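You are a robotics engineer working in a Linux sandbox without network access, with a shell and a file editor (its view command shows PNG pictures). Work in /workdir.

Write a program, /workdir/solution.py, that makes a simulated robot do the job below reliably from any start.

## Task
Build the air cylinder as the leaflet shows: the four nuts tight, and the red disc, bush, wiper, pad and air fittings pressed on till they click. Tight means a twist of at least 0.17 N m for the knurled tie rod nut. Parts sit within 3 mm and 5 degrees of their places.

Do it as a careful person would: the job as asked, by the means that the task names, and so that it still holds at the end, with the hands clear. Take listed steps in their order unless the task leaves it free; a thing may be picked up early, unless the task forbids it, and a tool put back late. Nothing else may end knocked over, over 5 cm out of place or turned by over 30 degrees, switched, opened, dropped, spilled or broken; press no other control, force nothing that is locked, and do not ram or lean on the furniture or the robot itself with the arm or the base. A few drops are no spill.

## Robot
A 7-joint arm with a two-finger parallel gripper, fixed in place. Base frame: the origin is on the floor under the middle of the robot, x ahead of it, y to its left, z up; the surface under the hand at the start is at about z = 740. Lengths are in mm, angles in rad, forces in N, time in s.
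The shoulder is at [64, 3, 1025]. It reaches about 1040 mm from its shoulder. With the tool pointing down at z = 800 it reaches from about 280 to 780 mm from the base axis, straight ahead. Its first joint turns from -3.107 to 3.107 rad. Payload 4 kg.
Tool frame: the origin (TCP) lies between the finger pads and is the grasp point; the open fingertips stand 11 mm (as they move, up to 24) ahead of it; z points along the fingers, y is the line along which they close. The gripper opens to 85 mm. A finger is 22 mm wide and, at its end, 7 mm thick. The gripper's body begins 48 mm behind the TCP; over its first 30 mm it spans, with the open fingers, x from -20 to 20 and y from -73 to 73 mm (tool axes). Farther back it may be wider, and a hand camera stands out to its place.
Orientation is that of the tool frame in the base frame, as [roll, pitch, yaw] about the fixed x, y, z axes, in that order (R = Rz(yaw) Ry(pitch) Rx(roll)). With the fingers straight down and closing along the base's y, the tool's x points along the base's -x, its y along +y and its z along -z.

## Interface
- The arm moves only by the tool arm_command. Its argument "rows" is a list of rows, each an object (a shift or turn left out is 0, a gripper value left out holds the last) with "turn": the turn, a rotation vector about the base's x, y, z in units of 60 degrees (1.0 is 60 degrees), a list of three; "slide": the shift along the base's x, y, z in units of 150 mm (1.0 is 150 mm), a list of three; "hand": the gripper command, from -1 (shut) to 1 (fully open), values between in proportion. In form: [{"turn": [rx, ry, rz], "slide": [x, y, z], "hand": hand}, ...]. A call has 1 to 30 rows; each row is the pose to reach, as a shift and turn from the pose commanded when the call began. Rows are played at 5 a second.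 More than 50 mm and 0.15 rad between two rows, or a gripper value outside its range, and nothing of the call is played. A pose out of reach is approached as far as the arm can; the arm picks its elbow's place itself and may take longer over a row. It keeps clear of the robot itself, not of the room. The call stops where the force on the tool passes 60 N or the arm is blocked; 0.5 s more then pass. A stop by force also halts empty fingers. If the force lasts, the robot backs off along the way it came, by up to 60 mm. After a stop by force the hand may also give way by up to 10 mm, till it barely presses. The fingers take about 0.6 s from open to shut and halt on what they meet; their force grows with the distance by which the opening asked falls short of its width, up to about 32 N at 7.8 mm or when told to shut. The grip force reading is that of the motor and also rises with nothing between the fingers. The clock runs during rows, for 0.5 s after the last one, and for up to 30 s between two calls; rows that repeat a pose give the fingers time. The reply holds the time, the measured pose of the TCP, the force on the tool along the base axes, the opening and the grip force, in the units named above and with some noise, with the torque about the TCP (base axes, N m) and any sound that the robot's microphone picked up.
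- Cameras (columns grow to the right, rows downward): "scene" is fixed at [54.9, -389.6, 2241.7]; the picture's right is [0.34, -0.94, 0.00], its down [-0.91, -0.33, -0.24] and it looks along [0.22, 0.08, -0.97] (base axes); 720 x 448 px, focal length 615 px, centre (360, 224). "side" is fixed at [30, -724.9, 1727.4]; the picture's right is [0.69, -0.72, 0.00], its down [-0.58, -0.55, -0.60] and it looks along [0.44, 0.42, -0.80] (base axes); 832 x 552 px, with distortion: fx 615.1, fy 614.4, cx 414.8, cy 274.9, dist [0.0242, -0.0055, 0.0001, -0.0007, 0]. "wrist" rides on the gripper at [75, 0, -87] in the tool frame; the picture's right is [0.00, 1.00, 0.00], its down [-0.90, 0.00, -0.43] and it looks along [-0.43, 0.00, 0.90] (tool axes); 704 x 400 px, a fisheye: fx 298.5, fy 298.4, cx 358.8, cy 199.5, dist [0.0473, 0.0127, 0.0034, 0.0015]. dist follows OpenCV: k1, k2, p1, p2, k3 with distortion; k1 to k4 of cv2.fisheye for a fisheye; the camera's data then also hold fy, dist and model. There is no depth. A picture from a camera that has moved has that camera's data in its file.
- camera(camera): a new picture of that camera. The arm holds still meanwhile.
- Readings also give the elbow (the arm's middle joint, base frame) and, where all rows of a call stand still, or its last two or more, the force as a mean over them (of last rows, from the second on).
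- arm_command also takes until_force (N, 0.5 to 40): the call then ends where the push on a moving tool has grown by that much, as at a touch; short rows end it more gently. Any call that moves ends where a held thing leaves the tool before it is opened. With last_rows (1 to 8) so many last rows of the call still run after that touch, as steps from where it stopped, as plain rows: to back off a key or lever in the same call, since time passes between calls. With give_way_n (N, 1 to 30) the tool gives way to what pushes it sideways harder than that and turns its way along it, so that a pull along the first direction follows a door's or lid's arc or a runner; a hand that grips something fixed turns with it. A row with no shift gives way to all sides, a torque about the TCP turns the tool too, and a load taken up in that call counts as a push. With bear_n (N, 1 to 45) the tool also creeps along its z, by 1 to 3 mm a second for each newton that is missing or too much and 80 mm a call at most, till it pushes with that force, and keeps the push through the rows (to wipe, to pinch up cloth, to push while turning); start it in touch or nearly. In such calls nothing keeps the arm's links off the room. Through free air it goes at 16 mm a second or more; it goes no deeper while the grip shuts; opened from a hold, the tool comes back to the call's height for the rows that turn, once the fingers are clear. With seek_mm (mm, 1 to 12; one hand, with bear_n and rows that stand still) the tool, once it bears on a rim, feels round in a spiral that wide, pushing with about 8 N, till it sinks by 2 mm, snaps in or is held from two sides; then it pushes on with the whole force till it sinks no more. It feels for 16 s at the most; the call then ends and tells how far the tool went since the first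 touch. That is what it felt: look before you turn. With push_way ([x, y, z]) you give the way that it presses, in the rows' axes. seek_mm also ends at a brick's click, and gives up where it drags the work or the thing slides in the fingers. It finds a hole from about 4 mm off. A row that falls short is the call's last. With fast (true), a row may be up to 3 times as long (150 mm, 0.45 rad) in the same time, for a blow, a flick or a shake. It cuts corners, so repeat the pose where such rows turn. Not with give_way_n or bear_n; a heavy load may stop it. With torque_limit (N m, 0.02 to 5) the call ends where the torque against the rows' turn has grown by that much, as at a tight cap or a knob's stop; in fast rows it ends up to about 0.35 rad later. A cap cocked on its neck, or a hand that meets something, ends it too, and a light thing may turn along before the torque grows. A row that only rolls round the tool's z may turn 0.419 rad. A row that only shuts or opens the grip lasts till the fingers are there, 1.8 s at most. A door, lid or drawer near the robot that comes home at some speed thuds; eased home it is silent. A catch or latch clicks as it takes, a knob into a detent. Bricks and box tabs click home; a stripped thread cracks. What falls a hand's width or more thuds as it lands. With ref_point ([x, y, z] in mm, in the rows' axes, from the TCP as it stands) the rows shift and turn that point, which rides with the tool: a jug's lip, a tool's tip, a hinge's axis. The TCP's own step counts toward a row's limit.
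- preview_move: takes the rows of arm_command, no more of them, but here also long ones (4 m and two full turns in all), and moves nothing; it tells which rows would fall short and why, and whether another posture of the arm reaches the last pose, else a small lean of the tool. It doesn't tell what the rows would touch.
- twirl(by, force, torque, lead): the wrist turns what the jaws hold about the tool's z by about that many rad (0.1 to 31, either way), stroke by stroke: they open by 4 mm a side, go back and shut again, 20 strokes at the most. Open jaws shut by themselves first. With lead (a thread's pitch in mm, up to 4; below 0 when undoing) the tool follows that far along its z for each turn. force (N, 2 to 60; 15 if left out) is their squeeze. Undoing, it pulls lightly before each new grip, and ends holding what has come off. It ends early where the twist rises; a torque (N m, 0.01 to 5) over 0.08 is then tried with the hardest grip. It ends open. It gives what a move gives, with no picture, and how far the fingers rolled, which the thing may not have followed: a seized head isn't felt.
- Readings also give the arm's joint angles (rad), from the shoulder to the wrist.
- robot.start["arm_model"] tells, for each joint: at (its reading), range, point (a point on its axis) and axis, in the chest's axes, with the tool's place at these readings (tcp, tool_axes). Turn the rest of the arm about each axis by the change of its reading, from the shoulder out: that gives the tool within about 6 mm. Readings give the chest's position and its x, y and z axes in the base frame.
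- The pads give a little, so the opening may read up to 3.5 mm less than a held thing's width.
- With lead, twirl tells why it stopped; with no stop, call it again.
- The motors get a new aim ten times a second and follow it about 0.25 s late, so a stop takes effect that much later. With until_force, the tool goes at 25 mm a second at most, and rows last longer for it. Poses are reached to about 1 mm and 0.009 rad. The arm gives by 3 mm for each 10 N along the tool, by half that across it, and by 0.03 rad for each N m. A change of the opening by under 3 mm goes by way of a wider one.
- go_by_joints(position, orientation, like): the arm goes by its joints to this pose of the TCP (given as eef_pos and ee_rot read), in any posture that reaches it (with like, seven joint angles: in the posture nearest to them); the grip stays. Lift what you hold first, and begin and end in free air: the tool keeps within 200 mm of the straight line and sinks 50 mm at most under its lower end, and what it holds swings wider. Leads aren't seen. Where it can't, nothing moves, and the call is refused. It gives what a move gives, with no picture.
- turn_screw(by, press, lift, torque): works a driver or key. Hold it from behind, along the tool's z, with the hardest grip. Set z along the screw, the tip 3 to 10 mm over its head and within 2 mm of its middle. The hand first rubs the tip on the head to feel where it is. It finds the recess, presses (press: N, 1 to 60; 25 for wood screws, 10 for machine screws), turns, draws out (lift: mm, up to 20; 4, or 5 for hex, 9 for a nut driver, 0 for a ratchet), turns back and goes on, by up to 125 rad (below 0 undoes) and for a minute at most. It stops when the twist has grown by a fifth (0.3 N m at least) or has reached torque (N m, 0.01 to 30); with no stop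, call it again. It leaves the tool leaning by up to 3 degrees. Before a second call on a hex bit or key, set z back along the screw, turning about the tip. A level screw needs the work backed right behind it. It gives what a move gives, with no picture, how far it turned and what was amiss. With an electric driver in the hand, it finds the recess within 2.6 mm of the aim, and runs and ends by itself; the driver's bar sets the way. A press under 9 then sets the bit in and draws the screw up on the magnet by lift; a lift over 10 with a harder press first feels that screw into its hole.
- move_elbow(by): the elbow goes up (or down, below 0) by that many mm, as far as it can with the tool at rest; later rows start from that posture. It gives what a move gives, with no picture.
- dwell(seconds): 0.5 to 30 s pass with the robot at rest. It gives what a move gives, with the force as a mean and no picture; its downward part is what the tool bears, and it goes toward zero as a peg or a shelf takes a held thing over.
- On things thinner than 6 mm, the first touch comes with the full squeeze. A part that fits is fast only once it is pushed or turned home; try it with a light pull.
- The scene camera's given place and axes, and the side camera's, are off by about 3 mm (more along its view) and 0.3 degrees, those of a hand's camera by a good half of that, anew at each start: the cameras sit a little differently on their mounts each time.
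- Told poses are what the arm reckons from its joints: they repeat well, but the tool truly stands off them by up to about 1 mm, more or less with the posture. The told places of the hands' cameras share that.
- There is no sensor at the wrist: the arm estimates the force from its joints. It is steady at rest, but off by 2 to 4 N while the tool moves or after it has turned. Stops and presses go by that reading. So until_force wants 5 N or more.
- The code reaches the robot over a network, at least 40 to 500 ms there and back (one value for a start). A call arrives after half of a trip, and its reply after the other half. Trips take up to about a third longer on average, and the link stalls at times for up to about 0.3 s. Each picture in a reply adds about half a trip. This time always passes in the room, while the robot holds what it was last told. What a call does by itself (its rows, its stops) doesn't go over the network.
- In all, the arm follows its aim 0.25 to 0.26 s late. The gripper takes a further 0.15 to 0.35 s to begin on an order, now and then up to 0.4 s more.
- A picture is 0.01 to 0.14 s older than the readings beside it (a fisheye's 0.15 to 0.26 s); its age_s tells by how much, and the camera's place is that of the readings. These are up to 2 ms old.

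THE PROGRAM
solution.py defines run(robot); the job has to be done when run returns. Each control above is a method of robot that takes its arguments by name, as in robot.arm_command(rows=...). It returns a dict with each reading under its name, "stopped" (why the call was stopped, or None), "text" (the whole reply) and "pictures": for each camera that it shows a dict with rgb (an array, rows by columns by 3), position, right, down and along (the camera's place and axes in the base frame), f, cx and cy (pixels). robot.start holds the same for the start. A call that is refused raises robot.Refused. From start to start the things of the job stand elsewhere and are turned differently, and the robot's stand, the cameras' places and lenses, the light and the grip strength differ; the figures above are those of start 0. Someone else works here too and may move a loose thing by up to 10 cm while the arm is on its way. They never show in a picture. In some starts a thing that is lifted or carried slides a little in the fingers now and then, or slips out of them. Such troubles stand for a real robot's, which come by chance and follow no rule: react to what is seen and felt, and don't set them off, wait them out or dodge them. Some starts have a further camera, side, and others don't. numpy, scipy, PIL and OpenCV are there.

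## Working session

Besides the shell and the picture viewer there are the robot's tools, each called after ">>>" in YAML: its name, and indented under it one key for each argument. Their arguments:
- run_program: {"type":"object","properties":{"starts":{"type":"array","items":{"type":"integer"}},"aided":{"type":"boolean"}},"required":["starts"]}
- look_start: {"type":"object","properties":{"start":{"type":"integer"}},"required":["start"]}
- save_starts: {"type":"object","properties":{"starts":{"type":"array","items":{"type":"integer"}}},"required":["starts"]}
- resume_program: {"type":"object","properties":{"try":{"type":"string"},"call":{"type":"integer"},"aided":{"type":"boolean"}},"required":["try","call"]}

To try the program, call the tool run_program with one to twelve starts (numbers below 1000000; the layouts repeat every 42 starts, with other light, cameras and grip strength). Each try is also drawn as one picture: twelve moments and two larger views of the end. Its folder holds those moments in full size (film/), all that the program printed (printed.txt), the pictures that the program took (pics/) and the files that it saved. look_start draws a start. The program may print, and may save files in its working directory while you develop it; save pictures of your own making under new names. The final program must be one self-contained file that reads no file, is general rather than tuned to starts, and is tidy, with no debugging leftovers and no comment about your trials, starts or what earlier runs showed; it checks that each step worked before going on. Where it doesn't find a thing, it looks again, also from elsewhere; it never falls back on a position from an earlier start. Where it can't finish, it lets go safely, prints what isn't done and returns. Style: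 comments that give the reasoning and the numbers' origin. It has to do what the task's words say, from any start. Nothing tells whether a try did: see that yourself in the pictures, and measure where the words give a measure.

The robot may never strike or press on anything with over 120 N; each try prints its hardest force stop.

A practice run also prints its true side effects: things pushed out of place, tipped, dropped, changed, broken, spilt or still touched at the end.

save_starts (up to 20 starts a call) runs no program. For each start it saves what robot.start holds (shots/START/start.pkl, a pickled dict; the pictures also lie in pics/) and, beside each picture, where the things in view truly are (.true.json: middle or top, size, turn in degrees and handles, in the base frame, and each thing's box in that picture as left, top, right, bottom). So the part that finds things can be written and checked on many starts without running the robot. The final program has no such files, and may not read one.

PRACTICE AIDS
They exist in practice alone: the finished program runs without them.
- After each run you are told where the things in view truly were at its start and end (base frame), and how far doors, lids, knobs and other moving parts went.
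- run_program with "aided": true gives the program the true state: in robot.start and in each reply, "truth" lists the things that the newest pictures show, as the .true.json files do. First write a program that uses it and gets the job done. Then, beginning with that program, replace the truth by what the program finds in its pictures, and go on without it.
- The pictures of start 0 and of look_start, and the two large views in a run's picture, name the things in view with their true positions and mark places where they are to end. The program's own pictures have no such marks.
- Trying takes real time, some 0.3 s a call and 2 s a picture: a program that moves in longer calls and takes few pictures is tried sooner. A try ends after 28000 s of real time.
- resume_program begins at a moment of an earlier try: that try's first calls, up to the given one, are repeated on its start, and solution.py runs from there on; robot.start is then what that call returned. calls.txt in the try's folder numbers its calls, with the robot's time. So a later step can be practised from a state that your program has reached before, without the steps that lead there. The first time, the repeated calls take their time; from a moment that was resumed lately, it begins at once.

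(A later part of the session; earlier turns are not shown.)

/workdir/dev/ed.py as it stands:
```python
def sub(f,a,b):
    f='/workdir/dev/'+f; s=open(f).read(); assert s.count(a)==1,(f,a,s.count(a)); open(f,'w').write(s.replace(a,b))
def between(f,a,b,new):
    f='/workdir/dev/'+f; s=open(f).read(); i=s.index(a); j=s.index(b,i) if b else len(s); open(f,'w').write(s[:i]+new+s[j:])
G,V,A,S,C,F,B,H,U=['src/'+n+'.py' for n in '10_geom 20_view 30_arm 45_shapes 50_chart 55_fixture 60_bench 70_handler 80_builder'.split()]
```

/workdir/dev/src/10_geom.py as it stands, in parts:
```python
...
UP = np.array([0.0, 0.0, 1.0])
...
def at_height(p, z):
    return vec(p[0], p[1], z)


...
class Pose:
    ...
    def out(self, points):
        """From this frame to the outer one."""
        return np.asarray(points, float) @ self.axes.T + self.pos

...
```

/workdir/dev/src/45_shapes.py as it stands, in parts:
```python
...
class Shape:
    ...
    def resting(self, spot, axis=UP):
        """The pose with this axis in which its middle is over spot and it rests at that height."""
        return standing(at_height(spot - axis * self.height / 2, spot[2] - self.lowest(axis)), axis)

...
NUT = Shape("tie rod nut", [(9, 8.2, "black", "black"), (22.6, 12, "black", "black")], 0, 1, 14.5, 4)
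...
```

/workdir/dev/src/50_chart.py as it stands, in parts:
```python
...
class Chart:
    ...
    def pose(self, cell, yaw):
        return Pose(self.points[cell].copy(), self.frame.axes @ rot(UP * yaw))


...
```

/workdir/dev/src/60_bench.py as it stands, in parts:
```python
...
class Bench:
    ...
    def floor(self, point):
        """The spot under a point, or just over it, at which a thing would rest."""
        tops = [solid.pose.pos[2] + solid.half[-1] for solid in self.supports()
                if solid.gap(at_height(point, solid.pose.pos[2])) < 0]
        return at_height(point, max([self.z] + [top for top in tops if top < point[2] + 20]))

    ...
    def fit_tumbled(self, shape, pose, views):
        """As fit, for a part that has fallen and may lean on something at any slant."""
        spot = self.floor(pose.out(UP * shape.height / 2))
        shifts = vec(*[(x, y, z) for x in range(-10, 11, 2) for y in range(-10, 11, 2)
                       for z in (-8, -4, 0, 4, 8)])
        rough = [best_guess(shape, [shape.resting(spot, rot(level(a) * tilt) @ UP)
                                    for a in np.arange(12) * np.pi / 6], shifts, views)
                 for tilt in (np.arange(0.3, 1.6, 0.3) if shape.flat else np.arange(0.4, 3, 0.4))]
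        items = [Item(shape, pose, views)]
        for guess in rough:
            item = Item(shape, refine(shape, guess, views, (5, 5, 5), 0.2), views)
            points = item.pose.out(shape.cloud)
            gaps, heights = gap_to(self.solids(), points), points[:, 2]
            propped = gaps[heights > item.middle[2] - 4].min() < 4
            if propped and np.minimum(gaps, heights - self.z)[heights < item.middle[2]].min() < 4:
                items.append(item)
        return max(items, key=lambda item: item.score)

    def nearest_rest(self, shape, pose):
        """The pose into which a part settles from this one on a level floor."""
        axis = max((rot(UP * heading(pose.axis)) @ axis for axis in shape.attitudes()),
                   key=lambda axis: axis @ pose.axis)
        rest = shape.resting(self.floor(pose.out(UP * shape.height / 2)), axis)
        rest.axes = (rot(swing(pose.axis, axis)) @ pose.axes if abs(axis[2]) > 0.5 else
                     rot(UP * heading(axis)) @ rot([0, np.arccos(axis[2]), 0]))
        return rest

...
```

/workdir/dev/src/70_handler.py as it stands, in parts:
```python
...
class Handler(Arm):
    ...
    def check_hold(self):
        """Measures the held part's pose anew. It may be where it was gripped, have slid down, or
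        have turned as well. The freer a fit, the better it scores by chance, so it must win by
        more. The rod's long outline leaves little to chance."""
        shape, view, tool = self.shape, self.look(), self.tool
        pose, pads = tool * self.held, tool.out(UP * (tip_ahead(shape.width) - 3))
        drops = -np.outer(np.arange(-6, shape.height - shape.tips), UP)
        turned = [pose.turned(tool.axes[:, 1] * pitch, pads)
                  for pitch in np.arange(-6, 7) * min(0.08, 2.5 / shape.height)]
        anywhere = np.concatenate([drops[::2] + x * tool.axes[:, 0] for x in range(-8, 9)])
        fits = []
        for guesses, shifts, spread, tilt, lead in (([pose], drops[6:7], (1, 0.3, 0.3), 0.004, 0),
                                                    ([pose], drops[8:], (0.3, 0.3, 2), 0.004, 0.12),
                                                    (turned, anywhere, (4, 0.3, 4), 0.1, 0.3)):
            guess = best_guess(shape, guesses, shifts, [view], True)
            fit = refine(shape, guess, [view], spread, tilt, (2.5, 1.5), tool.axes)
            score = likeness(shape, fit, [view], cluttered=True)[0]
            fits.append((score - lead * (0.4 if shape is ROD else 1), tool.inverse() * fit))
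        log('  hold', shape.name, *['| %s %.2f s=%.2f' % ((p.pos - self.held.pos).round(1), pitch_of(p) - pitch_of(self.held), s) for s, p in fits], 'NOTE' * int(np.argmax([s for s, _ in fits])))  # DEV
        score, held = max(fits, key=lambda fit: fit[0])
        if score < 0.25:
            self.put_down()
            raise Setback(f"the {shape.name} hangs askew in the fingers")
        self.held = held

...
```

```bash
cd /workdir/dev; cat src/10_geom.py src/20_view.py src/30_arm.py
```

```text
from collections import Counter
from functools import lru_cache

import cv2
import numpy as np
from scipy import ndimage
from scipy.optimize import least_squares
from scipy.spatial.transform import Rotation

# ---------------------------------------------------------------------------------------------
# Geometry and the hand camera
# ---------------------------------------------------------------------------------------------

UP = np.array([0.0, 0.0, 1.0])
BENCH = 740.0  # height of the work surface, from the robot's description


def vec(*values):
    return np.array(values, float)


def norm(v):
    return np.linalg.norm(v, axis=-1)


def unit(v):
    v = np.asarray(v, float)
    return v / (norm(v)[..., None] + 1e-12)


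def wrap(angle):
    return (angle + np.pi) % (2 * np.pi) - np.pi


def level(angle):
    """The horizontal unit vector(s) with this heading."""
    return np.stack([np.cos(angle), np.sin(angle), np.zeros_like(angle, float)], -1)


def heading(v):
    return np.arctan2(v[1], v[0])


def at_height(p, z):
    return vec(p[0], p[1], z)


def rot(rotvec):
    return cv2.Rodrigues(np.asarray(rotvec, float))[0]


def rotvec_of(matrix):
    return Rotation.from_matrix(matrix).as_rotvec()


def angle_between(a, b):
    return np.arctan2(norm(np.cross(a, b)), np.sum(a * b, -1))


def swing(a, b):
    """The shortest turn from direction a to direction b, as a rotation vector."""
    return unit(np.cross(a, b)) * angle_between(a, b)


def hand_axes(yaw, lean=(0, 0, 0)):
    """Tool axes with the fingers down and the camera toward x, then leant, then turned by yaw."""
    return rot(UP * yaw) @ rot(lean) @ np.diag([1.0, -1.0, -1.0])


def yaw_and_lean(axes):
    lean = swing(-UP, axes[:, 2])
    yaw = heading((rot(-lean) @ axes)[:, 0])
    return yaw, rot(-UP * yaw) @ lean


def sample(image, uv):
    """Bilinear values of an image at pixel positions of any shape."""
    flat = uv.reshape(-1, 2).astype(np.float32)
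    count = len(flat)
    grid = np.resize(flat, (count // 1024 + 1, 1024, 2))  # remap wants sides under 32767
    values = cv2.remap(image, grid, None, cv2.INTER_LINEAR, borderMode=cv2.BORDER_REPLICATE)
    values = values.reshape((-1,) + image.shape[2:])[:count].astype(np.float32)
    return values.reshape(uv.shape[:-1] + image.shape[2:])


class Pose:
    def __init__(self, pos, axes=np.eye(3)):
        self.pos, self.axes = np.asarray(pos, float), axes

    def out(self, points):
        """From this frame to the outer one."""
        return np.asarray(points, float) @ self.axes.T + self.pos

    def into(self, points):
        return (points - self.pos) @ self.axes

    def __mul__(self, inner):
        return Pose(self.out(inner.pos), self.axes @ inner.axes)

    def inverse(self):
        return Pose(-self.pos @ self.axes, self.axes.T)

    def shifted(self, by):
        return Pose(self.pos + by, self.axes)

    def backed(self, distance):
        return self.shifted(-self.axis * distance)

    def turned(self, turn, about):
        return Pose(about, rot(turn)) * self.shifted(-about)

    def turn_to(self, other):
        return rotvec_of(other.axes @ self.axes.T)

    def toward(self, other, share):
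        return Pose(self.pos + (other.pos - self.pos) * share,
                    rot(self.turn_to(other) * share) @ self.axes)

    @property
    def axis(self):
        return self.axes[:, 2]


def standing(pos, axis=UP):
    return Pose(pos, rot(swing(UP, axis)) if axis[2] > -0.999 else np.diag([1.0, -1.0, -1.0]))


class Solid:
    """A box, or a cylinder where only one half width is given, from low to top along its z."""

    def __init__(self, pose, halves, low, top):
        self.pose = pose * Pose(UP * (low + top) / 2)
        self.half = vec(*halves, (top - low) / 2)
        self.size = norm(self.half)

    def gap(self, points):
        """Distance of points from its surface; below 0 inside."""
        p = abs(self.pose.into(points))
        if len(self.half) == 2:
            p = np.stack([np.hypot(p[..., 0], p[..., 1]), p[..., 2]], -1)
        p -= self.half
        return norm(np.maximum(p, 0)) + np.minimum(p.max(-1), 0)

    def grown(self, sideways, downward):
        return Solid(self.pose, self.half[:-1] + sideways, -self.half[-1] - downward, self.half[-1])


def gap_to(solids, points, most=99.0):
    """Distance of each point from the nearest solid, as far as it is of interest."""
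    low, high = points.reshape(-1, 3).min(0), points.reshape(-1, 3).max(0)
    near = [s for s in solids if norm(s.pose.pos - s.pose.pos.clip(low, high)) < s.size + most]
    return np.min([solid.gap(points) for solid in near] + [np.full(points.shape[:-1], most)], 0)


def tip_ahead(opening):
    """How far the fingertips stand ahead of the TCP. They swing on 57.5 mm links, which gives
    the described 11 mm when open and 24 mm when shut."""
    return np.sqrt(57.5 ** 2 - (opening / 2 - 5.5) ** 2) - 33.2


def finger_prisms(opening):
    """The gripper's pieces as (half width in x, outline in y and z), measured in the hand
    camera's pictures: pad, its backing, inner link, middle joint, outer link; then the palm."""
    y, z = opening / 2, tip_ahead(opening)
    one_side = [
        (11.0, [(y, z), (y + 7, z), (y + 7, z - 38), (y, z - 38)]),
        (8.0, [(y + 7, z - 9), (y + 13, z - 11), (y + 13, z - 38), (y + 7, z - 38)]),
        (14.0, [(y, z - 38), (y + 13, z - 37), (22, -72), (8, -66)]),
        (8.0, [(y + 10, z - 42), (y + 28, z - 45), (y + 28, z - 62), (y + 4, z - 62)]),
        (14.0, [(y + 20, z - 44), (y + 32, z - 45), (71, -78), (56, -78)])]
    prisms = [(w, np.array(o) * [side, 1]) for w, o in one_side for side in (1, -1)]
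    return prisms + [(20.0, vec((-25, -52), (25, -52), (40, -78), (-40, -78)))]


@lru_cache(16)
def hand_cloud(opening):
    """Points all over the gripper (7 mm apart), the wrist, the camera and the wrist's housing
    opposite, in the tool's frame."""
    points = [(x, *yz) for half, outline in finger_prisms(opening)
              for x in np.linspace(-half, half, int(half / 3.6) + 2)
              for a, b in zip(outline, np.roll(outline, 1, 0))
              for yz in np.linspace(a, b, int(norm(b - a) / 7) + 1, endpoint=False)]
    points += [42 * level(a * np.pi / 6) - UP * z for a in range(12) for z in range(105, 360, 25)]
    points += [r * level(a * np.pi / 12) - UP * 80 for a in range(24) for r in (26, 34, 42)]
    points += [(x, y, z) for x in range(40, 101, 15) for y in range(-30, 31, 15)
               for z in (-72, -100, -130)]
    points += [(x, y, z) for x in (-45, -60, -75) for y in range(-45, 46, 15)
               for z in (-133, -150, -170)]
    return vec(*points)


def ramp(x, zero, one):
    return np.clip((x - zero) / (one - zero), 0, 1)


# Where the description puts the hand camera in the tool's frame (axes: right, down, along).
CAMERA = Pose([75, 0, -87], rot([0, -0.445, 0]) @ rot(UP * np.pi / 2))


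class View:
    """A picture of the hand camera (a fisheye) with its place, and the colours in it."""

    def __init__(self, picture, tool, opening, mount):
        self.rgb = np.array(picture["rgb"], np.uint8)
        self.focal = vec(picture["f"], picture["fy"])
        self.centre = vec(picture["cx"], picture["cy"])
        self.lens = np.r_[picture["dist"][::-1], 1.0]
        u, _, vt = np.linalg.svd(np.array([picture[k] for k in ("right", "down", "along")]).T)
        self.told, self.tool = Pose(picture["position"], u @ vt), tool
        carried = tool * CAMERA
        self.offset = np.r_[self.told.pos - carried.pos, rotvec_of(self.told.axes @ carried.axes.T)]
        self.pos, self.axes = carried.pos, carried.axes
        self._hide_gripper(opening)
        self.remount(mount)
        self.colours = self._sort_colours()

    def remount(self, mount):
        """Corrects the told place: by a shift and a turn in the camera's own axes (six numbers),
        and by its mean offset from the place where the tool's reading puts it (six more)."""
        axes = rot(-mount[9:]) @ self.told.axes
        self.pos = self.told.pos - mount[6:9] + axes @ mount[:3]
        self.axes = axes @ rot(mount[3:6])

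    def project(self, points):
        q = (points - self.pos) @ self.axes
        off = np.hypot(q[..., 0], q[..., 1]) + 1e-9
        angle = np.minimum(np.arctan2(off, q[..., 2]), 1.5)
        scale = angle * np.polyval(self.lens, angle * angle) / off
        return q[..., :2] * scale[..., None] * self.focal + self.centre

    def sees(self, uv):
        return sample(self.clear, uv)

    def shows(self, colour, uv):
        """How much (0 to 1) these pixels are of that colour."""
        return sample(self.colours[colour], uv) / 255

    def hide(self, points):
        """Rules out the pixels behind a convex thing."""
        hull = cv2.convexHull(np.round(self.project(points)).astype(np.int32))
        cv2.fillConvexPoly(self.clear, hull, 0)

    def _hide_gripper(self, opening):
        self.clear = np.zeros(self.rgb.shape[:2], np.uint8)
        cv2.circle(self.clear[2:-2], tuple(int(c) for c in self.centre), 345, 1, -1)  # bright disc
        for half, outline in finger_prisms(opening):
            self.hide(self.tool.out([(x, y, z) for x in (half, -half) for y, z in outline]))
        no_chinks = cv2.morphologyEx(self.clear, cv2.MORPH_OPEN, np.ones((15, 15), np.uint8))
        self.clear = cv2.erode(no_chinks, np.ones((7, 7), np.uint8), borderValue=0)

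    def _sort_colours(self):
        """Light and colour cast vary, so the log ratios of red and blue to green, and the log
        brightness, count from those of the bench's green mat."""
        r, g, b = cv2.split(np.log(cv2.GaussianBlur(self.rgb.astype(np.float32), (0, 0), 0.6) + 10))
        tones = np.stack([r - g, b - g, g])
        greenish = (tones[0] < -0.11) & (tones[1] < 0) & (g > 4) & (self.clear > 0)
        mat = np.median(tones[:, greenish], 1) if greenish.sum() > 500 else vec(-0.17, -0.15, 5)
        tones -= mat[:, None, None]
        return {name: np.uint8(255 * share(*tones)) for name, share in COLOURS.items()}


def greyness(r, b):
    return ramp(r + b, 0.08, 0.2) * ramp(abs(r - b - 0.03), 0.24, 0.14)


def best_nearby(image):
    return cv2.dilate(image, np.ones((7, 7)))


def tint_share(strong, weak, v):
    """A tint bleeds over edges, most of all onto dark ground. This is what is left of it."""
    tint = np.exp(v + strong) - np.exp(v + weak)
    return tint / np.maximum(best_nearby(tint), 0.25)


def yellowness(r, b, v):
    """Yellow pales in bright light, so its edge is put where tint or brightness has fallen half
    way. Where brass glares white, only the patch's fringe tells its colour."""
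    yellow = np.maximum(ramp(tint_share(r, b, v), 0.4, 0.6) * ramp(b, -0.05, -0.2),
                        ramp(v, 0.1, 0.3) * ramp(b, 0.07, 0) * ramp(r - b, 0.1, 0.18))
    glare = v > v.max() - 0.08
    patches, _ = ndimage.label(cv2.dilate(np.uint8(glare), np.ones((5, 5))))
    fringed = np.bincount(patches.ravel(), ((yellow - 0.4) * ~glare).ravel()) > 0
    yellow = np.maximum(yellow, glare & fringed[patches])
    return yellow * ramp(v - best_nearby(np.where(yellow > 0.7, v, -3)), -0.6, -0.25)


# Typical (red, blue, brightness) against the mat: black (.16, .15, -.7), metal and white (.18,
# .14, .4), blue (-.2, .6), brown (.29, .03, -.5), red (1.2, .1), yellow and brass (.3, -.7),
# green (-.46, -.33). The ramps lie about half way between neighbours.
COLOURS = {
    "mat": lambda r, b, v: ramp(np.hypot(r, b), 0.16, 0.08) * ramp(v, -0.9, -0.6),
    "black": lambda r, b, v: np.maximum(greyness(r, b) * ramp(v, -0.15, -0.45),
                                        ramp(v, -0.5, -0.8) * ramp(abs(r - b), 0.24, 0.14)),
    "light": lambda r, b, v: greyness(r, b) * ramp(v, -0.35, -0.05),
    "blue": lambda r, b, v: ramp(b - r, 0.3, 0.6) * ramp(tint_share(b, r, v), 0.2, 0.4),
    "bluish": lambda r, b, v: ramp(b - r, 0.16, 0.42) * ramp(tint_share(b, r, v), 0.2, 0.4),
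    "brown": lambda r, b, v: (ramp(r - b, 0.09, 0.19) * ramp(v, -0.05, -0.3) * ramp(r, 0.6, 0.45)
                              * ramp(b, -0.2, -0.1)),
    "red": lambda r, b, v: ramp(r, 0.4, 0.75) * ramp(b, -0.35, -0.2),
    "yellow": yellowness,
    "brass": lambda r, b, v: np.maximum(yellowness(r, b, v),
                                        ramp(r - b, 0.45, 0.8) * ramp(b, -0.05, -0.2)),
    "green": lambda r, b, v: ramp(r - 0.1 * v, -0.12, -0.3) * ramp(b, -0.05, -0.18),
}


# ---------------------------------------------------------------------------------------------
# The arm
# ---------------------------------------------------------------------------------------------

class Setback(Exception):
    """A step did not go as meant; the caller may put things right and try again."""


class Defeat(Exception):
    """The job can't be finished."""


class Arm:
    """Moves by poses. `tool` is the measured pose. Rows count from the commanded one, which the
    robot doesn't tell; it is kept here as `aim`, and learnt anew after every stop."""

    def __init__(self, robot):
        self.robot = robot
        self.opening_asked = 85.0
        self.snaps = self.pops = 0  # how often a part was heard to click home, and to spring off
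        self._take(robot.start)
        self._forget_aim()
        model = robot.start["arm_model"]
        points = np.array(model["point"]) + robot.start["chest position"]
        self.shoulder = at_height(points[0], points[1][2])
        self.upper = norm(points[3] - points[1])
        self.fore = norm(points[5] - points[3])
        self.hand = norm(np.array(model["tcp"]) - model["point"][5])
        self.limits = np.array(model["range"])

    def _take(self, reply):
        self.tool = Pose(reply["eef_pos"], Rotation.from_euler("xyz", reply["ee_rot"]).as_matrix())
        self.elbow, self.joints = np.array(reply["elbow"], float), reply["joint angles"]
        self.opening = reply["opening"]
        self.stopped = reply["stopped"] or ""

    def _forget_aim(self):
        self.aim, self.agreed = self.tool, 0

    def _learn_aim(self):
        """Free moves end up to 0.6 mm off at random, so their running mean is the aim's error."""
        self.agreed = 1 if norm(self.tool.pos - self.aim.pos) > 1.6 else min(self.agreed + 1, 6)
        self.aim = self.aim.toward(self.tool, 1 / self.agreed)

    def call(self, control, **arguments):
        try:
            reply = getattr(self.robot, control)(**arguments)
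        except self.robot.Refused as refusal:
            raise Setback(f"the robot refused a move: {refusal}")
        if control != "camera":
            self._take(reply)
        heard = reply.get("heard") or ""
        self.snaps += heard.count("snap")
        self.pops += heard.count("pop")
        return reply

    def wrist(self, pose):
        return pose.out(-UP * self.hand)

    def links(self, pose):
        """Points along the middle of the arm's outer part. The arm places its elbow itself, so
        that is taken as anywhere from straight up to nearly level on either side."""
        wrist = self.wrist(pose)
        way, span = unit(wrist - self.shoulder), norm(wrist - self.shoulder)
        along = min(self.upper, (span ** 2 + self.upper ** 2 - self.fore ** 2) / (2 * span))
        up = unit(UP - way * way[2]) * np.sqrt(self.upper ** 2 - along ** 2)
        elbows = self.shoulder + along * way + [rot(way * a) @ up for a in np.linspace(-1.3, 1.3, 9)]
        return np.r_[np.linspace((self.shoulder + elbows) / 2, elbows, 4),
                     np.linspace(elbows, wrist, 6)]

    def posture(self, pose, margin=0.12):
        """Joint angles with the elbow straight up, or None where the pose is out of reach. So is
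        one with the wrist nearly straight, because it may then bend over to its wrong side."""
        wrist = self.wrist(pose) - self.shoulder
        a, b, d = self.upper, self.fore, norm(wrist)
        if not a - b < d < a + b - 80 * margin:
            return None
        bend = np.arccos((d * d - a * a - b * b) / (2 * a * b))
        lift = angle_between(wrist, UP) - np.arctan2(b * np.sin(bend), a + b * np.cos(bend))
        forearm = rot(UP * heading(wrist)) @ rot([0, lift + bend, 0])
        m = forearm.T @ pose.axes @ np.diag([-1, -1, 1])
        joints = vec(heading(wrist), lift, 0, bend, -np.arctan2(m[1, 2], m[0, 2]),
                     np.arccos(np.clip(m[2, 2], -1, 1)), -np.arctan2(m[2, 1], -m[2, 0]))
        inside = (joints > self.limits[:, 0] + margin) & (joints < self.limits[:, 1] - margin)
        return joints if inside.all() and joints[5] > 0.3 else None

    def bearing(self, pos):
        return heading(pos - self.shoulder)

    def radius(self, pos):
        return norm((pos - self.shoulder)[..., :2])

    def polar(self, bearing, radius, z):
        return at_height(self.shoulder + radius * level(bearing), z)

    def play(self, poses, opening=None, **options):
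        """Sends poses as rows, 30 to a call. False if a call was stopped or fell short."""
        if opening is not None:
            self.opening_asked = float(np.clip(opening, 0, 85))
        for first in range(0, len(poses), 30):
            batch = poses[first:first + 30]
            rows = [{"slide": ((pose.pos - self.aim.pos) / 150).tolist(),
                     "turn": (self.aim.turn_to(pose) / (np.pi / 3)).tolist(),
                     "hand": self.opening_asked / 42.5 - 1} for pose in batch]
            reply = self.call("arm_command", rows=rows, **options)
            self.aim = batch[-1]
            if self.stopped or "out of reach" in reply["text"] or "bear_n" in options:
                self._forget_aim()
                return False
        return True

    def line(self, end, step=45.0, start=None):
        """Poses along a straight line; a row may be 50 mm and 0.15 rad long at most."""
        start = start or self.aim
        count = int(max(norm(end.pos - start.pos) / step, norm(start.turn_to(end)) / 0.14)) + 1
        return [start.toward(end, (k + 1) / count) for k in range(count)]

    def coordinates(self, pose):
        """Bearing, radius, height, yaw and lean. The yaw lies within half a turn of the outward
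        direction, as the last joint's range does, so no way between two crosses its end."""
        yaw, lean = yaw_and_lean(pose.axes)
        outward = self.bearing(self.wrist(pose))
        return vec(self.bearing(pose.pos), self.radius(pose.pos), pose.pos[2],
                   wrap(yaw - outward) + outward, *lean)

    def turning(self, pose):
        """How far the wrist must roll to get to a pose."""
        return abs(self.coordinates(pose)[3] - self.coordinates(self.aim)[3])

    def arc(self, end, start=None):
        """Poses round the robot's axis."""
        a, b = self.coordinates(start or self.aim), self.coordinates(end)
        d = b - a
        length = norm(vec(d[0] * max(a[1], b[1]), d[1], d[2]))
        count = int(max(length / 42, (abs(d[3]) + norm(d[4:])) / 0.135)) + 1
        return [Pose(self.polar(*c[:3]), hand_axes(c[3], c[4:]))
                for c in np.linspace(a, b, count + 1)[1:]]

    def follow(self, poses, opening=None):
        """Plays a way through free air and rests at its end, so that a picture may follow."""
        if not self.play(poses + poses[-1:], opening):
            raise Setback(f"the arm did not get through ({self.stopped or 'out of reach'})")
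        self._learn_aim()

    def move(self, pose, step=45.0, opening=None):
        self.follow(self.line(pose, step), opening)

    def settle(self, pose):
        """The arm ignores errors under 0.6 mm. So a pose is taken anew, a little higher or
        lower each time, until it is hit closely enough sideways."""
        for attempt in range(6):
            if norm((pose.pos - self.tool.pos)[:2]) < 0.35 + 0.03 * attempt:
                break
            self.move(pose.shifted(UP * (2.0, 0.0, 1.5, -0.5)[attempt % 4]))

    def set_opening(self, opening):
        self.play([self.aim] * 2, opening)

    def touch(self, pose, force=6, step=5.0):
        """Moves slowly toward a pose; True if it met something on the way. The force reading is
        off by up to 4 N in motion, so 6 N is the lightest sure touch."""
        met = not self.play(self.line(pose, step), until_force=force)
        if "left the tool" in self.stopped:
            raise Setback("the part slipped out of the fingers")
        return met

    def feel_for_hole(self, axes):
        """Dabs a part that has met a rim down on spots round about; True once it sinks or is
        caught. Rims are chamfered, so the search starts afresh round each spot that is deeper.
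        Aimed 3 mm too deep, the arm pushes with 5 N. Sliding would wrench the rod sideways, and
        some 7 N at its end spring the bush."""
        best, misses = Pose(self.tool.pos, axes), 0
        for count in range(60):
            misses += 1
            spot = best.shifted(0.6 * misses ** 0.5 * level(2.4 * count))  # a sunflower's pattern
            lifted = Pose(at_height(self.tool.pos, spot.pos[2] + 2.5), axes)
            free = self.play([lifted] + [spot.shifted(UP * z) for z in (2.5, 1, -3, -3)])
            deeper = best.pos[2] - self.tool.pos[2]
            if deeper > 1.8 or not free or norm((self.tool.pos - spot.pos)[:2]) > 2:
                return True
            if deeper > 0.25:
                best, misses = Pose(self.tool.pos, axes), 0
        return False

    def straighten(self, pose):
        """Goes to a pose by the joints, so that the arm ends in its usual posture."""
        self.call("go_by_joints", position=pose.pos.tolist(), like=self.posture(pose, 0).tolist(),
                  orientation=Rotation.from_matrix(pose.axes).as_euler("xyz").tolist())
        self._forget_aim()

    def twirl(self, **arguments):
        self.call("twirl", **arguments)
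        self._forget_aim()
        self.opening_asked = self.opening
```

```bash
cd /workdir/dev; cat src/50_chart.py src/55_fixture.py; echo ------; cat devlog.py; echo -----; cat x9.py; echo ----; cat h6.py sm au.py
```

```text
# ---------------------------------------------------------------------------------------------
# Charts of the bench, and finding things in them
# ---------------------------------------------------------------------------------------------

class Chart:
    """The views laid together into plans of the bench, one per colour and height."""

    RES = 2.0  # mm per cell; the finest thing to be found, the barrel's rim, is 3 mm wide

    def __init__(self, views, frame, half):
        self.views, self.frame = views, frame
        spans = [np.arange(-h, h + 1, self.RES) for h in half]
        self.points = frame.out(np.stack(np.meshgrid(*spans, [0.0], indexing="ij"), -1)[:, :, 0])
        self._plans = {}

    def plan(self, colour, z):
        """Each cell takes its colour from the views that show it most steeply."""
        if z not in self._plans:
            sums = np.zeros((len(COLOURS) + 1,) + self.points.shape[:2], np.float32)
            points = self.points + UP * z
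            for view in self.views:
                steep = unit(view.pos - points)[..., 2]
                cells = np.nonzero(steep > 0.5)
                uv = view.project(points[cells])
                clear = sample(cv2.erode(view.clear, np.ones((13, 13))), uv) > 0
                (rows, columns), uv = np.array(cells)[:, clear], uv[clear]
                shares = np.array([view.shows(name, uv) for name in COLOURS] + [view.sees(uv)])
                sums[:, rows, columns] += shares * (2 * steep[rows, columns]) ** 14
            self._plans[z] = dict(zip(COLOURS, sums[:-1] / (sums[-1] + 0.01)))
        return self._plans[z][colour]

    def match(self, pattern, size, z, yaw):
        """Per cell, how well (up to 1) a pattern fits there. pattern maps points within size of
        its origin to a list of (colour, where it is, where it is not)."""
        span = np.arange(-int(size / self.RES), int(size / self.RES) + 1) * self.RES
        points = np.stack(np.meshgrid(span, span, [0.0], indexing="ij"), -1).reshape(-1, 3)
        layers = pattern(points @ rot(UP * yaw))
        return sum(cv2.filter2D(self.plan(colour, z), -1,
                                (on / on.sum() - off / off.sum()).reshape(len(span), -1),
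                                borderType=cv2.BORDER_CONSTANT)
                   for colour, on, off in layers) / len(layers)

    def best(self, pattern, size, z, yaws, where=True):
        """The score and the pose of the best fit of a pattern."""
        found = []
        for yaw in yaws:
            score = self.match(pattern, size, z, yaw) * where
            cell = np.unravel_index(score.argmax(), score.shape)
            found.append((score[cell], self.pose(cell, yaw)))
        return max(found, key=lambda fit: fit[0])

    def pose(self, cell, yaw):
        return Pose(self.points[cell].copy(), self.frame.axes @ rot(UP * yaw))


def within(points, half_x, half_y, centre=(0, 0)):
    return (abs(points[..., 0] - centre[0]) < half_x) & (abs(points[..., 1] - centre[1]) < half_y)


def fixture_pattern(p):
    base = within(p, 40, 40) | within(p, 13, 15, (0, 55))
    plate = within(p, 64, 84)
    return [("black", plate & ~base, within(p, 80, 100) & ~plate), ("light", base, plate & ~base)]


def rail_pattern(p):
    frame = within(p, 12, 123) & ~within(p, 7, 111)
    return [("light", frame, within(p, 19, 135) & ~frame)]


def block_pattern(p):
    return [("light", within(p, 30, 112), within(p, 38, 124) & ~within(p, 30, 112))]


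def leaflet_pattern(p):
    """Its lower edge, along y, with the bench's mat before it and past its ends."""
    sheet = within(p, 6, 212, (6, 0))
    return [("mat", within(p, 12, 240) & ~sheet, sheet)]


def part_pattern(shape, pose):
    """How a part at this pose looks from far above."""
    def pattern(p):
        seen = shape.cast(pose.into(UP * 1e4), pose.into(p))[1]
        seen = seen.reshape(int(len(p) ** 0.5), -1)
        if abs(pose.axis[2]) < 0.5:
            seen = shape.when_lying(seen)
        return [(colour, seen == colour, (seen != colour) & (seen != "")
                 & ndimage.binary_dilation(seen == colour, iterations=3))
                for colour in COLOURS if np.sum(seen == colour) > 8]
    return pattern


def sightings(chart, shape, axis, where):
    """Rough poses at which the chart shows something like the part resting with this axis."""
    pose = shape.resting(np.zeros(3), axis)
    low, top, radius, _, _ = max(shape.bands[::-1], key=lambda band: band[2] * bool(band[3]))
    lying = abs(axis[2]) < 0.5
    z = 24 if shape is HEAD else (pose.out(UP * shape.height / 2)[2] if lying else
                                  max(pose.out(UP * low)[2], pose.out(UP * top)[2]))
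    z = min((8, 16, 24, 64), key=lambda h: abs(h - z - 0.1))  # few heights, so plans are shared
    count = 1 if shape.round and not lying else 48 if shape in (HEAD, ROD) else 16
    yaws = np.arange(count) * 2 * np.pi / count
    size = 80 if shape is HEAD else np.hypot(shape.radius, lying * shape.height / 2) + 8
    score, best_yaw = np.zeros((2,) + where.shape)
    for yaw in yaws:
        match = chart.match(part_pattern(shape, pose), size, z, yaw) * where
        score, best_yaw = np.maximum(match, score), np.where(match > score, yaw, best_yaw)
    peaks = np.argwhere((score == ndimage.maximum_filter(score, 9)) & (score > 0.2))
    peaks = sorted(map(tuple, peaks), key=lambda cell: -score[cell])
    return [(score[cell], chart.pose(cell, best_yaw[cell]) * pose) for cell in peaks]


# ---------------------------------------------------------------------------------------------
# The fixture, and the hand camera's true place
# ---------------------------------------------------------------------------------------------

# The fixture's frame has its origin on the bench under the cylinder's axis and y toward the base's
# port. Its measures, like those of the parts, were triangulated from close pictures.
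SCREWS = vec(*[(x, y, 12.6) for x in (56, -56) for y in (76, -76)])


def find_screw(view, near, reach):
    """Pixel of the bright ring of a screw head (8 mm, with a 3.4 mm socket), or None."""
    res = 0.25
    span = np.arange(-reach - 7, reach + 7.01, res)
    grid = near + np.stack([*np.meshgrid(span, span), np.zeros((len(span),) * 2)], -1)
    r = np.hypot(*np.mgrid[-28:29, -28:29]) * res
    ring = cv2.GaussianBlur(((r > 1.7) & (r < 4)).astype(np.float32), (0, 0), 3)
    match = cv2.matchTemplate(sample(view.rgb, view.project(grid)).mean(2), ring,
                              cv2.TM_CCOEFF_NORMED)
    _, best, _, (col, row) = cv2.minMaxLoc(match)
    labels, _ = ndimage.label(match > best - 0.05)
    row, col = ndimage.center_of_mass((match - best + 0.05) * (labels == labels[row, col]))
    uv = view.project(near + vec(col * res - reach, row * res - reach, 0))
    return uv if best > 0.82 and view.sees(uv) > 0.5 else None


def calibrate(views, fixture, mount, height_known):
    """Fits the fixture's pose and the camera's mount to the plate's screws in several views."""
    x = np.r_[fixture.pos, rotvec_of(fixture.axes), mount[:6]]
    start = np.r_[fixture.pos, 0, 0, x[5], np.zeros(6)]
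    # Spreads of what is known beforehand; the mount's are those of the robot's description.
    spread = vec(20, 20, 0.02 if height_known else 2, 0.002, 0.002, 1, 3, 3, 3, *[0.004] * 3)
    for reach in (10, 3):
        found = []
        for view in views:
            view.remount(np.r_[x[6:], mount[6:]])
            for screw in SCREWS:
                uv = find_screw(view, Pose(x[:3], rot(x[3:6])).out(screw), reach)
                if uv is not None:
                    found.append((view, screw, uv))

        def misses(x):
            for view in views:
                view.remount(np.r_[x[6:], mount[6:]])
            pose = Pose(x[:3], rot(x[3:6]))
            pixels = [(view.project(pose.out(screw)) - uv) / 0.25 for view, screw, uv in found]
            return np.concatenate(pixels + [(x - start) / spread])

        fit = least_squares(misses, x, loss="soft_l1", x_scale=np.minimum(spread, 1))
        x = fit.x
    good = int((norm(fit.fun[:-12].reshape(-1, 2)) < 3).sum())
    log('calib', x[:3], x[3:6]*1000, x[6:9], x[9:]*1000, good, len(found), fit.fun[:-12].std()/4)  # DEV
    return Pose(x[:3], rot(x[3:6])), np.r_[x[6:], mount[6:]], good


------
# dev-only logging
import builtins, pickle, time as _time
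np.set_printoptions(precision=2,suppress=True,linewidth=200)
_log=open('log.txt','w')
def log(*a): builtins.print(*a,file=_log,flush=True)
_STD=('time_s','eef_pos','ee_rot','contact_force','torque','opening','grip_force','joint angles','elbow','chest','joints allow','mean force','hardest press','stops so far')
_call=Arm.call; NCALL=[0]; CUR=[None]
def _logged(self,control,**k):
    r=_call(self,control,**k); NCALL[0]+=1
    if control!='camera':
        y,l=yaw_and_lean(self.tool.axes)
        log('  #%d'%NCALL[0],control if control!='arm_command' else len(k['rows']),' '.join('%s=%s'%(a[:5],b) for a,b in k.items() if a not in('rows','like','position','orientation','push_way')),r['eef_pos'],'y%.2f l%.2f %.2f'%(y,l[0],l[1]),'F',r['contact_force'],'o',r['opening'],r['grip_force'],'el %d'%((self.elbow-self.shoulder)@level(self.bearing(self.wrist(self.tool))+np.pi/2)),'t',r['time_s'],r['stopped'] or '',[l for l in r['text'].split('\n') if not l.startswith(_STD) and l!=r['stopped']] or '')
    else:
        from PIL import Image
        log('  #%d pic'%NCALL[0])
        p=dict(r['pictures'][k['camera']]); p['pose']=(self.tool.pos,self.tool.axes,self.opening); p['truth']=r.get('truth'); p['mount']=self.mount.copy()
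        p['held']=self.shape and (self.shape.name,self.held.pos,self.held.axes); p['fixture']=self.bench and (self.bench.fixture.pos,self.bench.fixture.axes); p['step']=CUR[0] and (INSIDE+NUTS+OUTSIDE).index(CUR[0])
        Image.fromarray(p.pop('rgb')).save('p%04d.png'%NCALL[0],compress_level=1); pickle.dump(p,open('p%04d.pkl'%NCALL[0],'wb'))
        ts=[t for t in r.get('truth') or [] if CUR[0] and CUR[0].shape.name in t['name']]
        if ts:
            t=min(ts,key=lambda t:norm((t['centre']-self.tool.pos)[:2]))
            log('    TRUTH',t['centre'],'fix',self.bench.fixture.into(np.array(t['centre']))[:2].round(1),'foot',t['foot_top_z'][0]-740,'tilt',t['tilt'],'yaw',t['yaw'])
    return r
Arm.call=_logged
STEPS=INSIDE+NUTS+OUTSIDE
def _state(b):
    P=lambda p:p and (p.pos,p.axes)
    S=lambda s:(P(s.pose),s.half)
    return dict(mount=b.mount,fixture=P(b.bench.fixture),leaflet=P(b.bench.leaflet),mat=b.bench.mat,low=[S(s) for s in b.bench.low],tall=[S(s) for s in b.bench.tall],items=[(i.shape.name,P(i.pose)) for i in b.bench.items],opening=b.opening_asked,to_do=[0]*len(b.jobs))
def _restore(b,d):
    if isinstance(d,str): d=pickle.load(open(d,'rb'))
    P=lambda p:p and Pose(*p)
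    S=lambda s:Solid(P(s[0]),s[1][:-1],-s[1][-1],s[1][-1]); N={s.name:s for s in PARTS}
    b.mount,b.opening_asked=d['mount'],d['opening']; e=b.bench=Bench.__new__(Bench)
    e.fixture,e.leaflet,e.mat=P(d['fixture']),P(d['leaflet']),d['mat']; e.z=e.fixture.pos[2]; e.low=[S(s) for s in d['low']]; e.tall=[S(s) for s in d['tall'][:6]]
    e.items=[Item(N[k],P(p),[]) for k,p in d['items']]; e.built={}; e.refuted=[]; e.first_items=[]; e.first_views=[]
    while len(b.jobs)>len(d['to_do'])+4*('left' in d and len(d['to_do'])>5): b.note_built(b.jobs.pop(0)[1])
    b.snaps=b.loose()
_T0=_time.time()
def _ins(self,action,step,upset):
    CUR[0]=step; n=25-len(self.jobs)
    if not upset: pickle.dump(_state(self),open('state%02d.pkl'%n,'wb')); log('JOB',n,action.__name__,step.shape.name,'after call',NCALL[0],'real %.0f'%(_time.time()-_T0))
Builder.begin=_ins
-----

# dev: let go mid-carry, to exercise the recovery
_rng=[None]; _dropped=set(); _in_insert=[False]
_follow=Arm.follow; _insert=Builder.insert; _build=Builder.build
def _ins2(self,step):
    if _rng[0] is None: _rng[0]=np.random.default_rng(int(abs(self.bench.fixture.pos[0])*1e4)+SEED)
    if step not in _dropped:
        _dropped.add(step); _in_insert[0]=_rng[0].random()<(P_IN if step in INSIDE else 1)
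    return _insert(self,step)
def _fol(self,poses,opening=None):
    if not _in_insert[0]: return _follow(self,poses,opening)
    _in_insert[0]=False; poses=poses[:26]; k=int(len(poses)*_rng[0].uniform(0,.65)); poses=(poses+poses[-1:]*4)[:k+5]
    rows=[{"slide":((p.pos-self.aim.pos)/150).tolist(),"turn":(self.aim.turn_to(p)/(np.pi/3)).tolist(),"hand":(self.shape.width+8 if i>=k else self.opening_asked)/42.5-1} for i,p in enumerate(poses)]
    self.call('arm_command',rows=rows); self._forget_aim()
    log('DROP',self.shape.name,self.bench.fixture.into(poses[min(k+1,len(poses)-1)].out(self.held.pos)).round())
    raise Setback('dropped on purpose')
def _bld(self):
    while self.jobs:
        try: _build(self)
        except (Defeat,Setback) as e:
            step=self.jobs[0][1]; log('GIVEUP',step.shape.name,e)
            if step in INSIDE: raise
            self.jobs=[j for j in self.jobs if j[1] is not step]; step.shape.count-=1
            if self.shape: self.put_down()
            self.bench.items=[i for i in self.bench.items if i.shape is not step.shape or self.bench.missing(step.shape)>=0 or any(norm(i.middle-f.middle)<15 for f in self.bench.first_items)]
Arm.follow=_fol; Builder.insert=_ins2; Builder.build=_bld
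Builder.retighten=Builder.tighten=lambda s,step:None
SEED=1; P_IN=.5
_cnt=Counter(); _sb=Handler.search_bench; _rec=Builder.recover
def _sb2(self,r,sh):
    _cnt['s',CUR[0]]+=1
    if _cnt['s',CUR[0]]>2: raise Defeat('cap on surveys')
    _sb(self,r,sh)
def _rec2(self,step):
    _cnt['r',step]+=1; _rec(self,step)
    if _cnt['r',step]>6: raise Defeat('cap on setbacks')
Handler.search_bench=_sb2; Builder.recover=_rec2
----
from off import *
exec(open('devlog.py').read().split('STEPS=')[1].split('_T0=')[0].split('\n',1)[1])
class D(Builder):
    def __init__(s):
        s.snaps=s.pops=0; s.jobs=[(None,st) for st in INSIDE+NUTS*3+OUTSIDE]
def bench(run,k):
    b=D(); _restore(b,rd(run)+'/state%02d.pkl'%k); return b.bench
if __name__=='__main__':
    b=bench('024_start14',3); b.items=[i for i in b.items if i.shape is not BROWN]
    P=[n for n in pics('024_start14') if n>162][:3]; V=[pv('024_start14',n) for n in P]; t0=time.time()
    b.find(b.chart(V,vec(398,461,b.z),(240,240)),BROWN,least=.7); print(time.time()-t0,[t for t in V[1].truth if 'sensor' in t['name']])
#!/usr/bin/env python
# sm RUN : one compact line per job with anything unusual
import sys,glob,re
for d in sorted(glob.glob('/workdir/runs/%s*'%sys.argv[1])):
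    out=[];job='';pk=0;sn=0;tight=0;seen=0;pr=0
    for l in open(d+'/log.txt'):
        if l.startswith('JOB'):
            if pk>3: out.append('%s:%dpecks'%(job,pk))
            if seen>1: out.append('%s:%dseen'%(job,seen))
            if pr>1: out.append('%s:%dpress'%(job,pr))
            job=l.split()[1];pk=seen=pr=0
        elif re.match(r'  #\d+ 5  \[',l) and job and last.startswith(('  foot','P')): pk+=1; l='P'
        elif l.startswith('SETBACK'): out.append('%s:[%s]'%(job,l[8:].strip().replace('the arm did not get through ','').replace('; the commanded pose is now the measured one','')[:70]))
        elif 'NOTE' in l: out.append('%s:%s'%(job,'hold%d'%l.count('NOTE') if 'hold' in l else l.strip()[:40]))
        elif l.startswith('  seen'): seen+=1
        elif l.startswith('  pressed'): pr+=1
        if 'heard' in l:
            h=re.search(r"heard: ([^']*)",l).group(1); sn+=h.count('snap')
            if h!='snap': out.append('%s:%s'%(job,h))
        if 'leant on' in l: out.append(job+':LEANT')
        tight+='rose to the torque' in l
        last=l
    print(d.split('/')[-1],'snaps',sn,'tight',tight,' '.join(out)[:int(sys.argv[2]) if sys.argv[2:] else 700])
import sys,glob,re,collections,numpy as np
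R=collections.defaultdict(list);H=collections.defaultdict(list);F=collections.defaultdict(list);Se=collections.defaultdict(list)
for f in sum([glob.glob('/workdir/runs/%s*/log.txt'%a) for a in sys.argv[1:]],[]):
    first=True
    for l in open(f):
        if l.startswith('JOB'): first=False
        m=re.match(r'  recheck (\D+) (\d) .* s ([\d.]+) (\w+)',l)
        if m: R[m[1]].append((float(m[3]),m[4]=='True'))
        m=re.match(r'  hold (\D+) \|',l)
        if m: H[m[1]].append([float(x) for x in re.findall(r's=([-\d.]+)',l)])
        m=re.match(r'   find (\D+) (.*)',l)
        if m and first:
            s=[float(x.split('/')[0]) for x in m[2].split()]; c={'tie rod nut':4,'air fitting':2}.get(m[1],1); s+=[0]*5; F[m[1]].append((s[c-1],s[c]))
        m=re.match(r'  seen (\D+) .* s ([\d.]+)',l)
        if m: Se[m[1]].append(float(m[2]))
for k in R:
    r=np.array(R[k]);h=np.array(H[k]);f=np.array(F[k])
    print('%-16s find min %.2f rival %.2f | recheck mean %.2f min %.2f doubts %d | hold mean %.2f min %.2f rival lead max %.2f %.2f | seen min %.2f'%(k,f[:,0].min(),f[:,1].max(),r[:,0].mean(),r[:,0].min(),r[:,1].sum(),h[:,0].mean(),h[:,0].min(),(h[:,1]-h[:,0]).max(),(h[:,2]-h[:,0]).max(),min(Se[k] or [9])))
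```

```bash
cd /workdir/dev; cp -r src src_old3; python - <<'E'
from ed import *
sub(B,"rest = shape.resting(self.floor(pose.out(UP * shape.height / 2)), axis)","""middle, floor = pose.out(UP * shape.height / 2), self.floor(pose.out(UP * shape.balance))
        rest = shape.resting(at_height(middle, floor[2]), axis)""")
sub(B,"                spot = self.floor(pose.out(UP * shape.height / 2))\n                pose = pose.shifted","                spot = self.floor(pose.out(UP * shape.balance))\n                pose = pose.shifted")
sub(H,"        if score < 0.25:\n","        if score < (0.45 if shape is NUT else 0.25):  # a nut looks much alike any way up\n")
E
cat d4.py d5.py d6.py off.py det.py
```

```text
# lying parts: find from the three search views / first close view, old against new colours
from d1 import *
import off
off.log=lambda *a:None
old=lambda self,colours: np.where(colours == "", "light", np.where(any(not band[4] for band in self.bands) & (colours == "light"), "", colours))
new=Shape.when_lying
def cases(shape,runs=('038','039','040','041')):
    for d in sum([sorted(glob.glob('/workdir/runs/%s*'%r)) for r in runs],[]):
        done=set()
        for l in open(d+'/log.txt').read().split('\n'):
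            if l.endswith(' pic'): n=int(l.split()[0][1:])
            if l.startswith('JOB'): job=int(l.split()[1])
            if 'TRUTH' in l: t=l
            if l.startswith('  recheck %s 1'%shape.name):
                c=eval(re.search(r'\[.*?\]',t)[0]); tilt=float(t.split('tilt ')[1].split()[0])
                if 60<tilt<120 and tuple(c) not in done: done.add(tuple(c)); yield d[14:],job,n,vec(*c)
def trial(shape,run,job,ns,c):
    out=[]
    for f in (old,new):
        Shape.when_lying=f; b=BE(run,job); b.items=[i for i in b.items if i.shape is not shape]; V=[PV(run,n) for n in ns]; b.screen(V,b.z)
        F=b.find(b.chart(V,at_height(c,b.z),(60,60)),shape,1,0.3)
        out.append('%.2f e%4.1f t%3d h%4d'%(F[0].score,norm((F[0].middle-c)[:2]),np.degrees(np.arccos(F[0].pose.axis[2])),np.degrees(heading(F[0].pose.axis))) if F else '-')
    print(run[:3],run[9:],ns[0],' | '.join(out))
if __name__=='__main__':
    trial(BUSH,'041_start27',20,[1643,1645,1647],vec(442,245,753))
    trial(NUT,'041_start27',9,[367,369,371],vec(511,275,752))
    for sh in (NUT,BUSH,PAD,FITTING):
        print(sh.name)
        for run,job,n,c in cases(sh): trial(sh,run,job,[n],c)
from d2 import *
rows=[]
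for run,job,c,mm in (('042_start30',1,(422,-272,769),90),('042_start2',21,(586,-21,754),30),('042_start1',21,(633,764,746),90)):
    V=near_views(run,job,c,4,22); print([k for k,_ in V]); rows+=[np.hstack([crop(v,c,mm) for _,v in (V*4)[:4]])]
Image.fromarray(np.vstack(rows)).save('/tmp/b.png')
# upright against on-its-head, on the close looks
from d1 import *
import off
off.log=lambda *a:None
def cases(shape,runs):
    for d in sum([sorted(glob.glob('/workdir/runs/%s*'%r)) for r in runs],[]):
        ns=[]
        for l in open(d+'/log.txt').read().split('\n'):
            if l.endswith(' pic'): ns.append(int(l.split()[0][1:]))
            if l.startswith('JOB'): job=int(l.split()[1])
            if 'TRUTH' in l: t=l
            m=re.match(r'  recheck %s ([12]) \[(.*?)\] .* tilt (0|180).0 s'%shape.name,l)
            if m:
                c=eval(re.search(r'\[.*?\]',t)[0]); tilt=float(t.split('tilt ')[1].split()[0]); p=vec(*map(float,m[2].split()))
                if norm(p-c)<12 and tilt in (0,180): yield d[14:],job,ns[-int(m[1]):],p,tilt
for sh in (NUT,BUSH,PAD,FITTING):
    R={}
    for i,(run,job,ns,p,tilt) in enumerate(cases(sh,('040','041','042'))):
        if sh is NUT and tilt==0 and i%3: continue
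        b=BE(run,job); V=[PV(run,n) for n in ns]; b.screen(V,p[2])
        u=b.fit(sh,Pose(p-UP*sh.height/2),V); d=b.fit(sh,u.pose.turned(vec(np.pi,0,0),u.middle),V)
        R.setdefault((tilt,len(ns)),[]).append((round(float(d.score-u.score),2),round(float(u.score),2)))
    for k in sorted(R): print(sh.name,k,len(R[k]),sorted(R[k])[-4:] if k[0]==0 else sorted(R[k])[:6])
import glob,pickle,json,sys,os,time
sys.path.insert(0,"/workdir/dev")
from PIL import Image
for _f in sorted(glob.glob('/workdir/dev/src/*.py')): exec(compile(open(_f).read(),_f,'exec'))
np.set_printoptions(precision=2,suppress=True,linewidth=200)
from mont import mont
log=print
def lv(f,mount=np.zeros(12)):
    p=pickle.load(open(f[:-4]+'.pkl','rb')); p['rgb']=np.array(Image.open(f[:-4]+'.png').convert('RGB')); v=View(p,Pose(*p['pose'][:2]),p['pose'][2],mount); v.truth=p.get('truth'); v.file=f; return v
NAMES={'barrel seal':SEAL,'piston rod':ROD,'piston seal':BLUE,'sensor ring':BROWN,'cushion ring':YELLOW,'cylinder barrel':BARREL,'cylinder head':HEAD,'retaining disc':RED,'knurled tie rod nut':NUT,'rod bush':BUSH,'rod wiper ring':WIPER,'pressure pad':PAD,'air fitting':FITTING}
def draw(view,items,centre=None,half=60,scale=4):
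    c=np.round(view.project(items[0][1].out(UP*items[0][0].height/2) if centre is None else centre)).astype(int)
    M=np.array([[scale,0,scale*(half-c[0])],[0,scale,scale*(half-c[1])]],float)
    im=cv2.warpAffine(view.rgb.astype(np.uint8),M,(int(2*half*scale),)*2,flags=cv2.INTER_CUBIC)
    for s,p in items:
        for q in view.project(p.out(s.outline(p.into(view.pos))[0])):
            cv2.circle(im,tuple(int(round(k)) for k in M@[*q,1]),1,(255,0,255),-1)
    return im

SURVEYS=[0,2,3,4,5,7,10,11,13,14,23,31]
def survey(d):
    if isinstance(d,int): d='019_start%d'%d
    V=[lv(f) for f in sorted(glob.glob('/workdir/runs/%s/p0*.png'%d))[:13]]
    m=np.r_[np.zeros(6),np.mean([v.offset for v in V],0)]
    T={}
    for v in V:
        v.remount(m)
        for t in v.truth or []: T[(t['name'],tuple(t['centre']))]=t
    return V,list(T.values())
def rd(run): return sorted(glob.glob('/workdir/runs/%s*'%run))[0]
def pv(run,n):
    f=rd(run)+'/p%04d.png'%n; p=pickle.load(open(f[:-4]+'.pkl','rb')); v=lv(f,p['mount'])
    v.fix=p['fixture'] and Pose(*p['fixture']); v.step=None if p['step'] is None else (INSIDE+NUTS+OUTSIDE)[p['step']]; v.held=p['held'] and Pose(*p['held'][1:]); return v
def pics(run): return [int(f[-8:-4]) for f in sorted(glob.glob(rd(run)+'/p[0-9]*.png'))]
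exec(open('/workdir/dev/off.py').read())
M6=vec(0.6,0.5,-1.2,-0.0023,0.0017,0.001)
def check(b,T,n):
    out=[]
    for it in b.items:
        c=it.middle+(it.pose.axes[:,0]*15 if it.shape is HEAD else 0)
        t=min([t for t in T if NAMES.get(t['name']) is it.shape],key=lambda t:norm(t['centre']-c)); e=c-t['centre']; tl=np.degrees(angle_between(it.pose.axis,UP))
        if (norm(e)>6 or abs(tl-t['tilt'])>6 or it.score<0.5) and not (it.shape is FITTING and norm(e)>30 and it.score>.6): out.append('%s e=%s tilt %.0f/%d s=%.2f'%(it.shape.name,e.round(1),tl,t['tilt'],it.score))
    print(n,len(b.items),'; '.join(out))
for n in [int(a) for a in sys.argv[2:]] or SURVEYS:
    V,T=survey(n); t0=time.time(); m=np.r_[M6,np.mean([v.offset for v in V],0)]
    for v in V: v.remount(m)
    s,F=Chart(V,Pose([400,0,740]),(450,800)).best(fixture_pattern,130,16,np.arange(-1.2,1.21,0.1))
    F=Pose(F.pos,rot(UP*round(heading(F.axes[:,0])/np.pi*4)*np.pi/4))
    b=Bench(F,V); c=b.chart(V); t1=time.time()
    log=print if sys.argv[1]=='v' else (lambda *a: print(n,*a) if a[1] in sys.argv[1].split(',') else None)
    for s in PARTS: b.find(c,s,s.count)
    check(b,T,'%d (%.0f+%.0fs)'%(n,t1-t0,time.time()-t1))
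```

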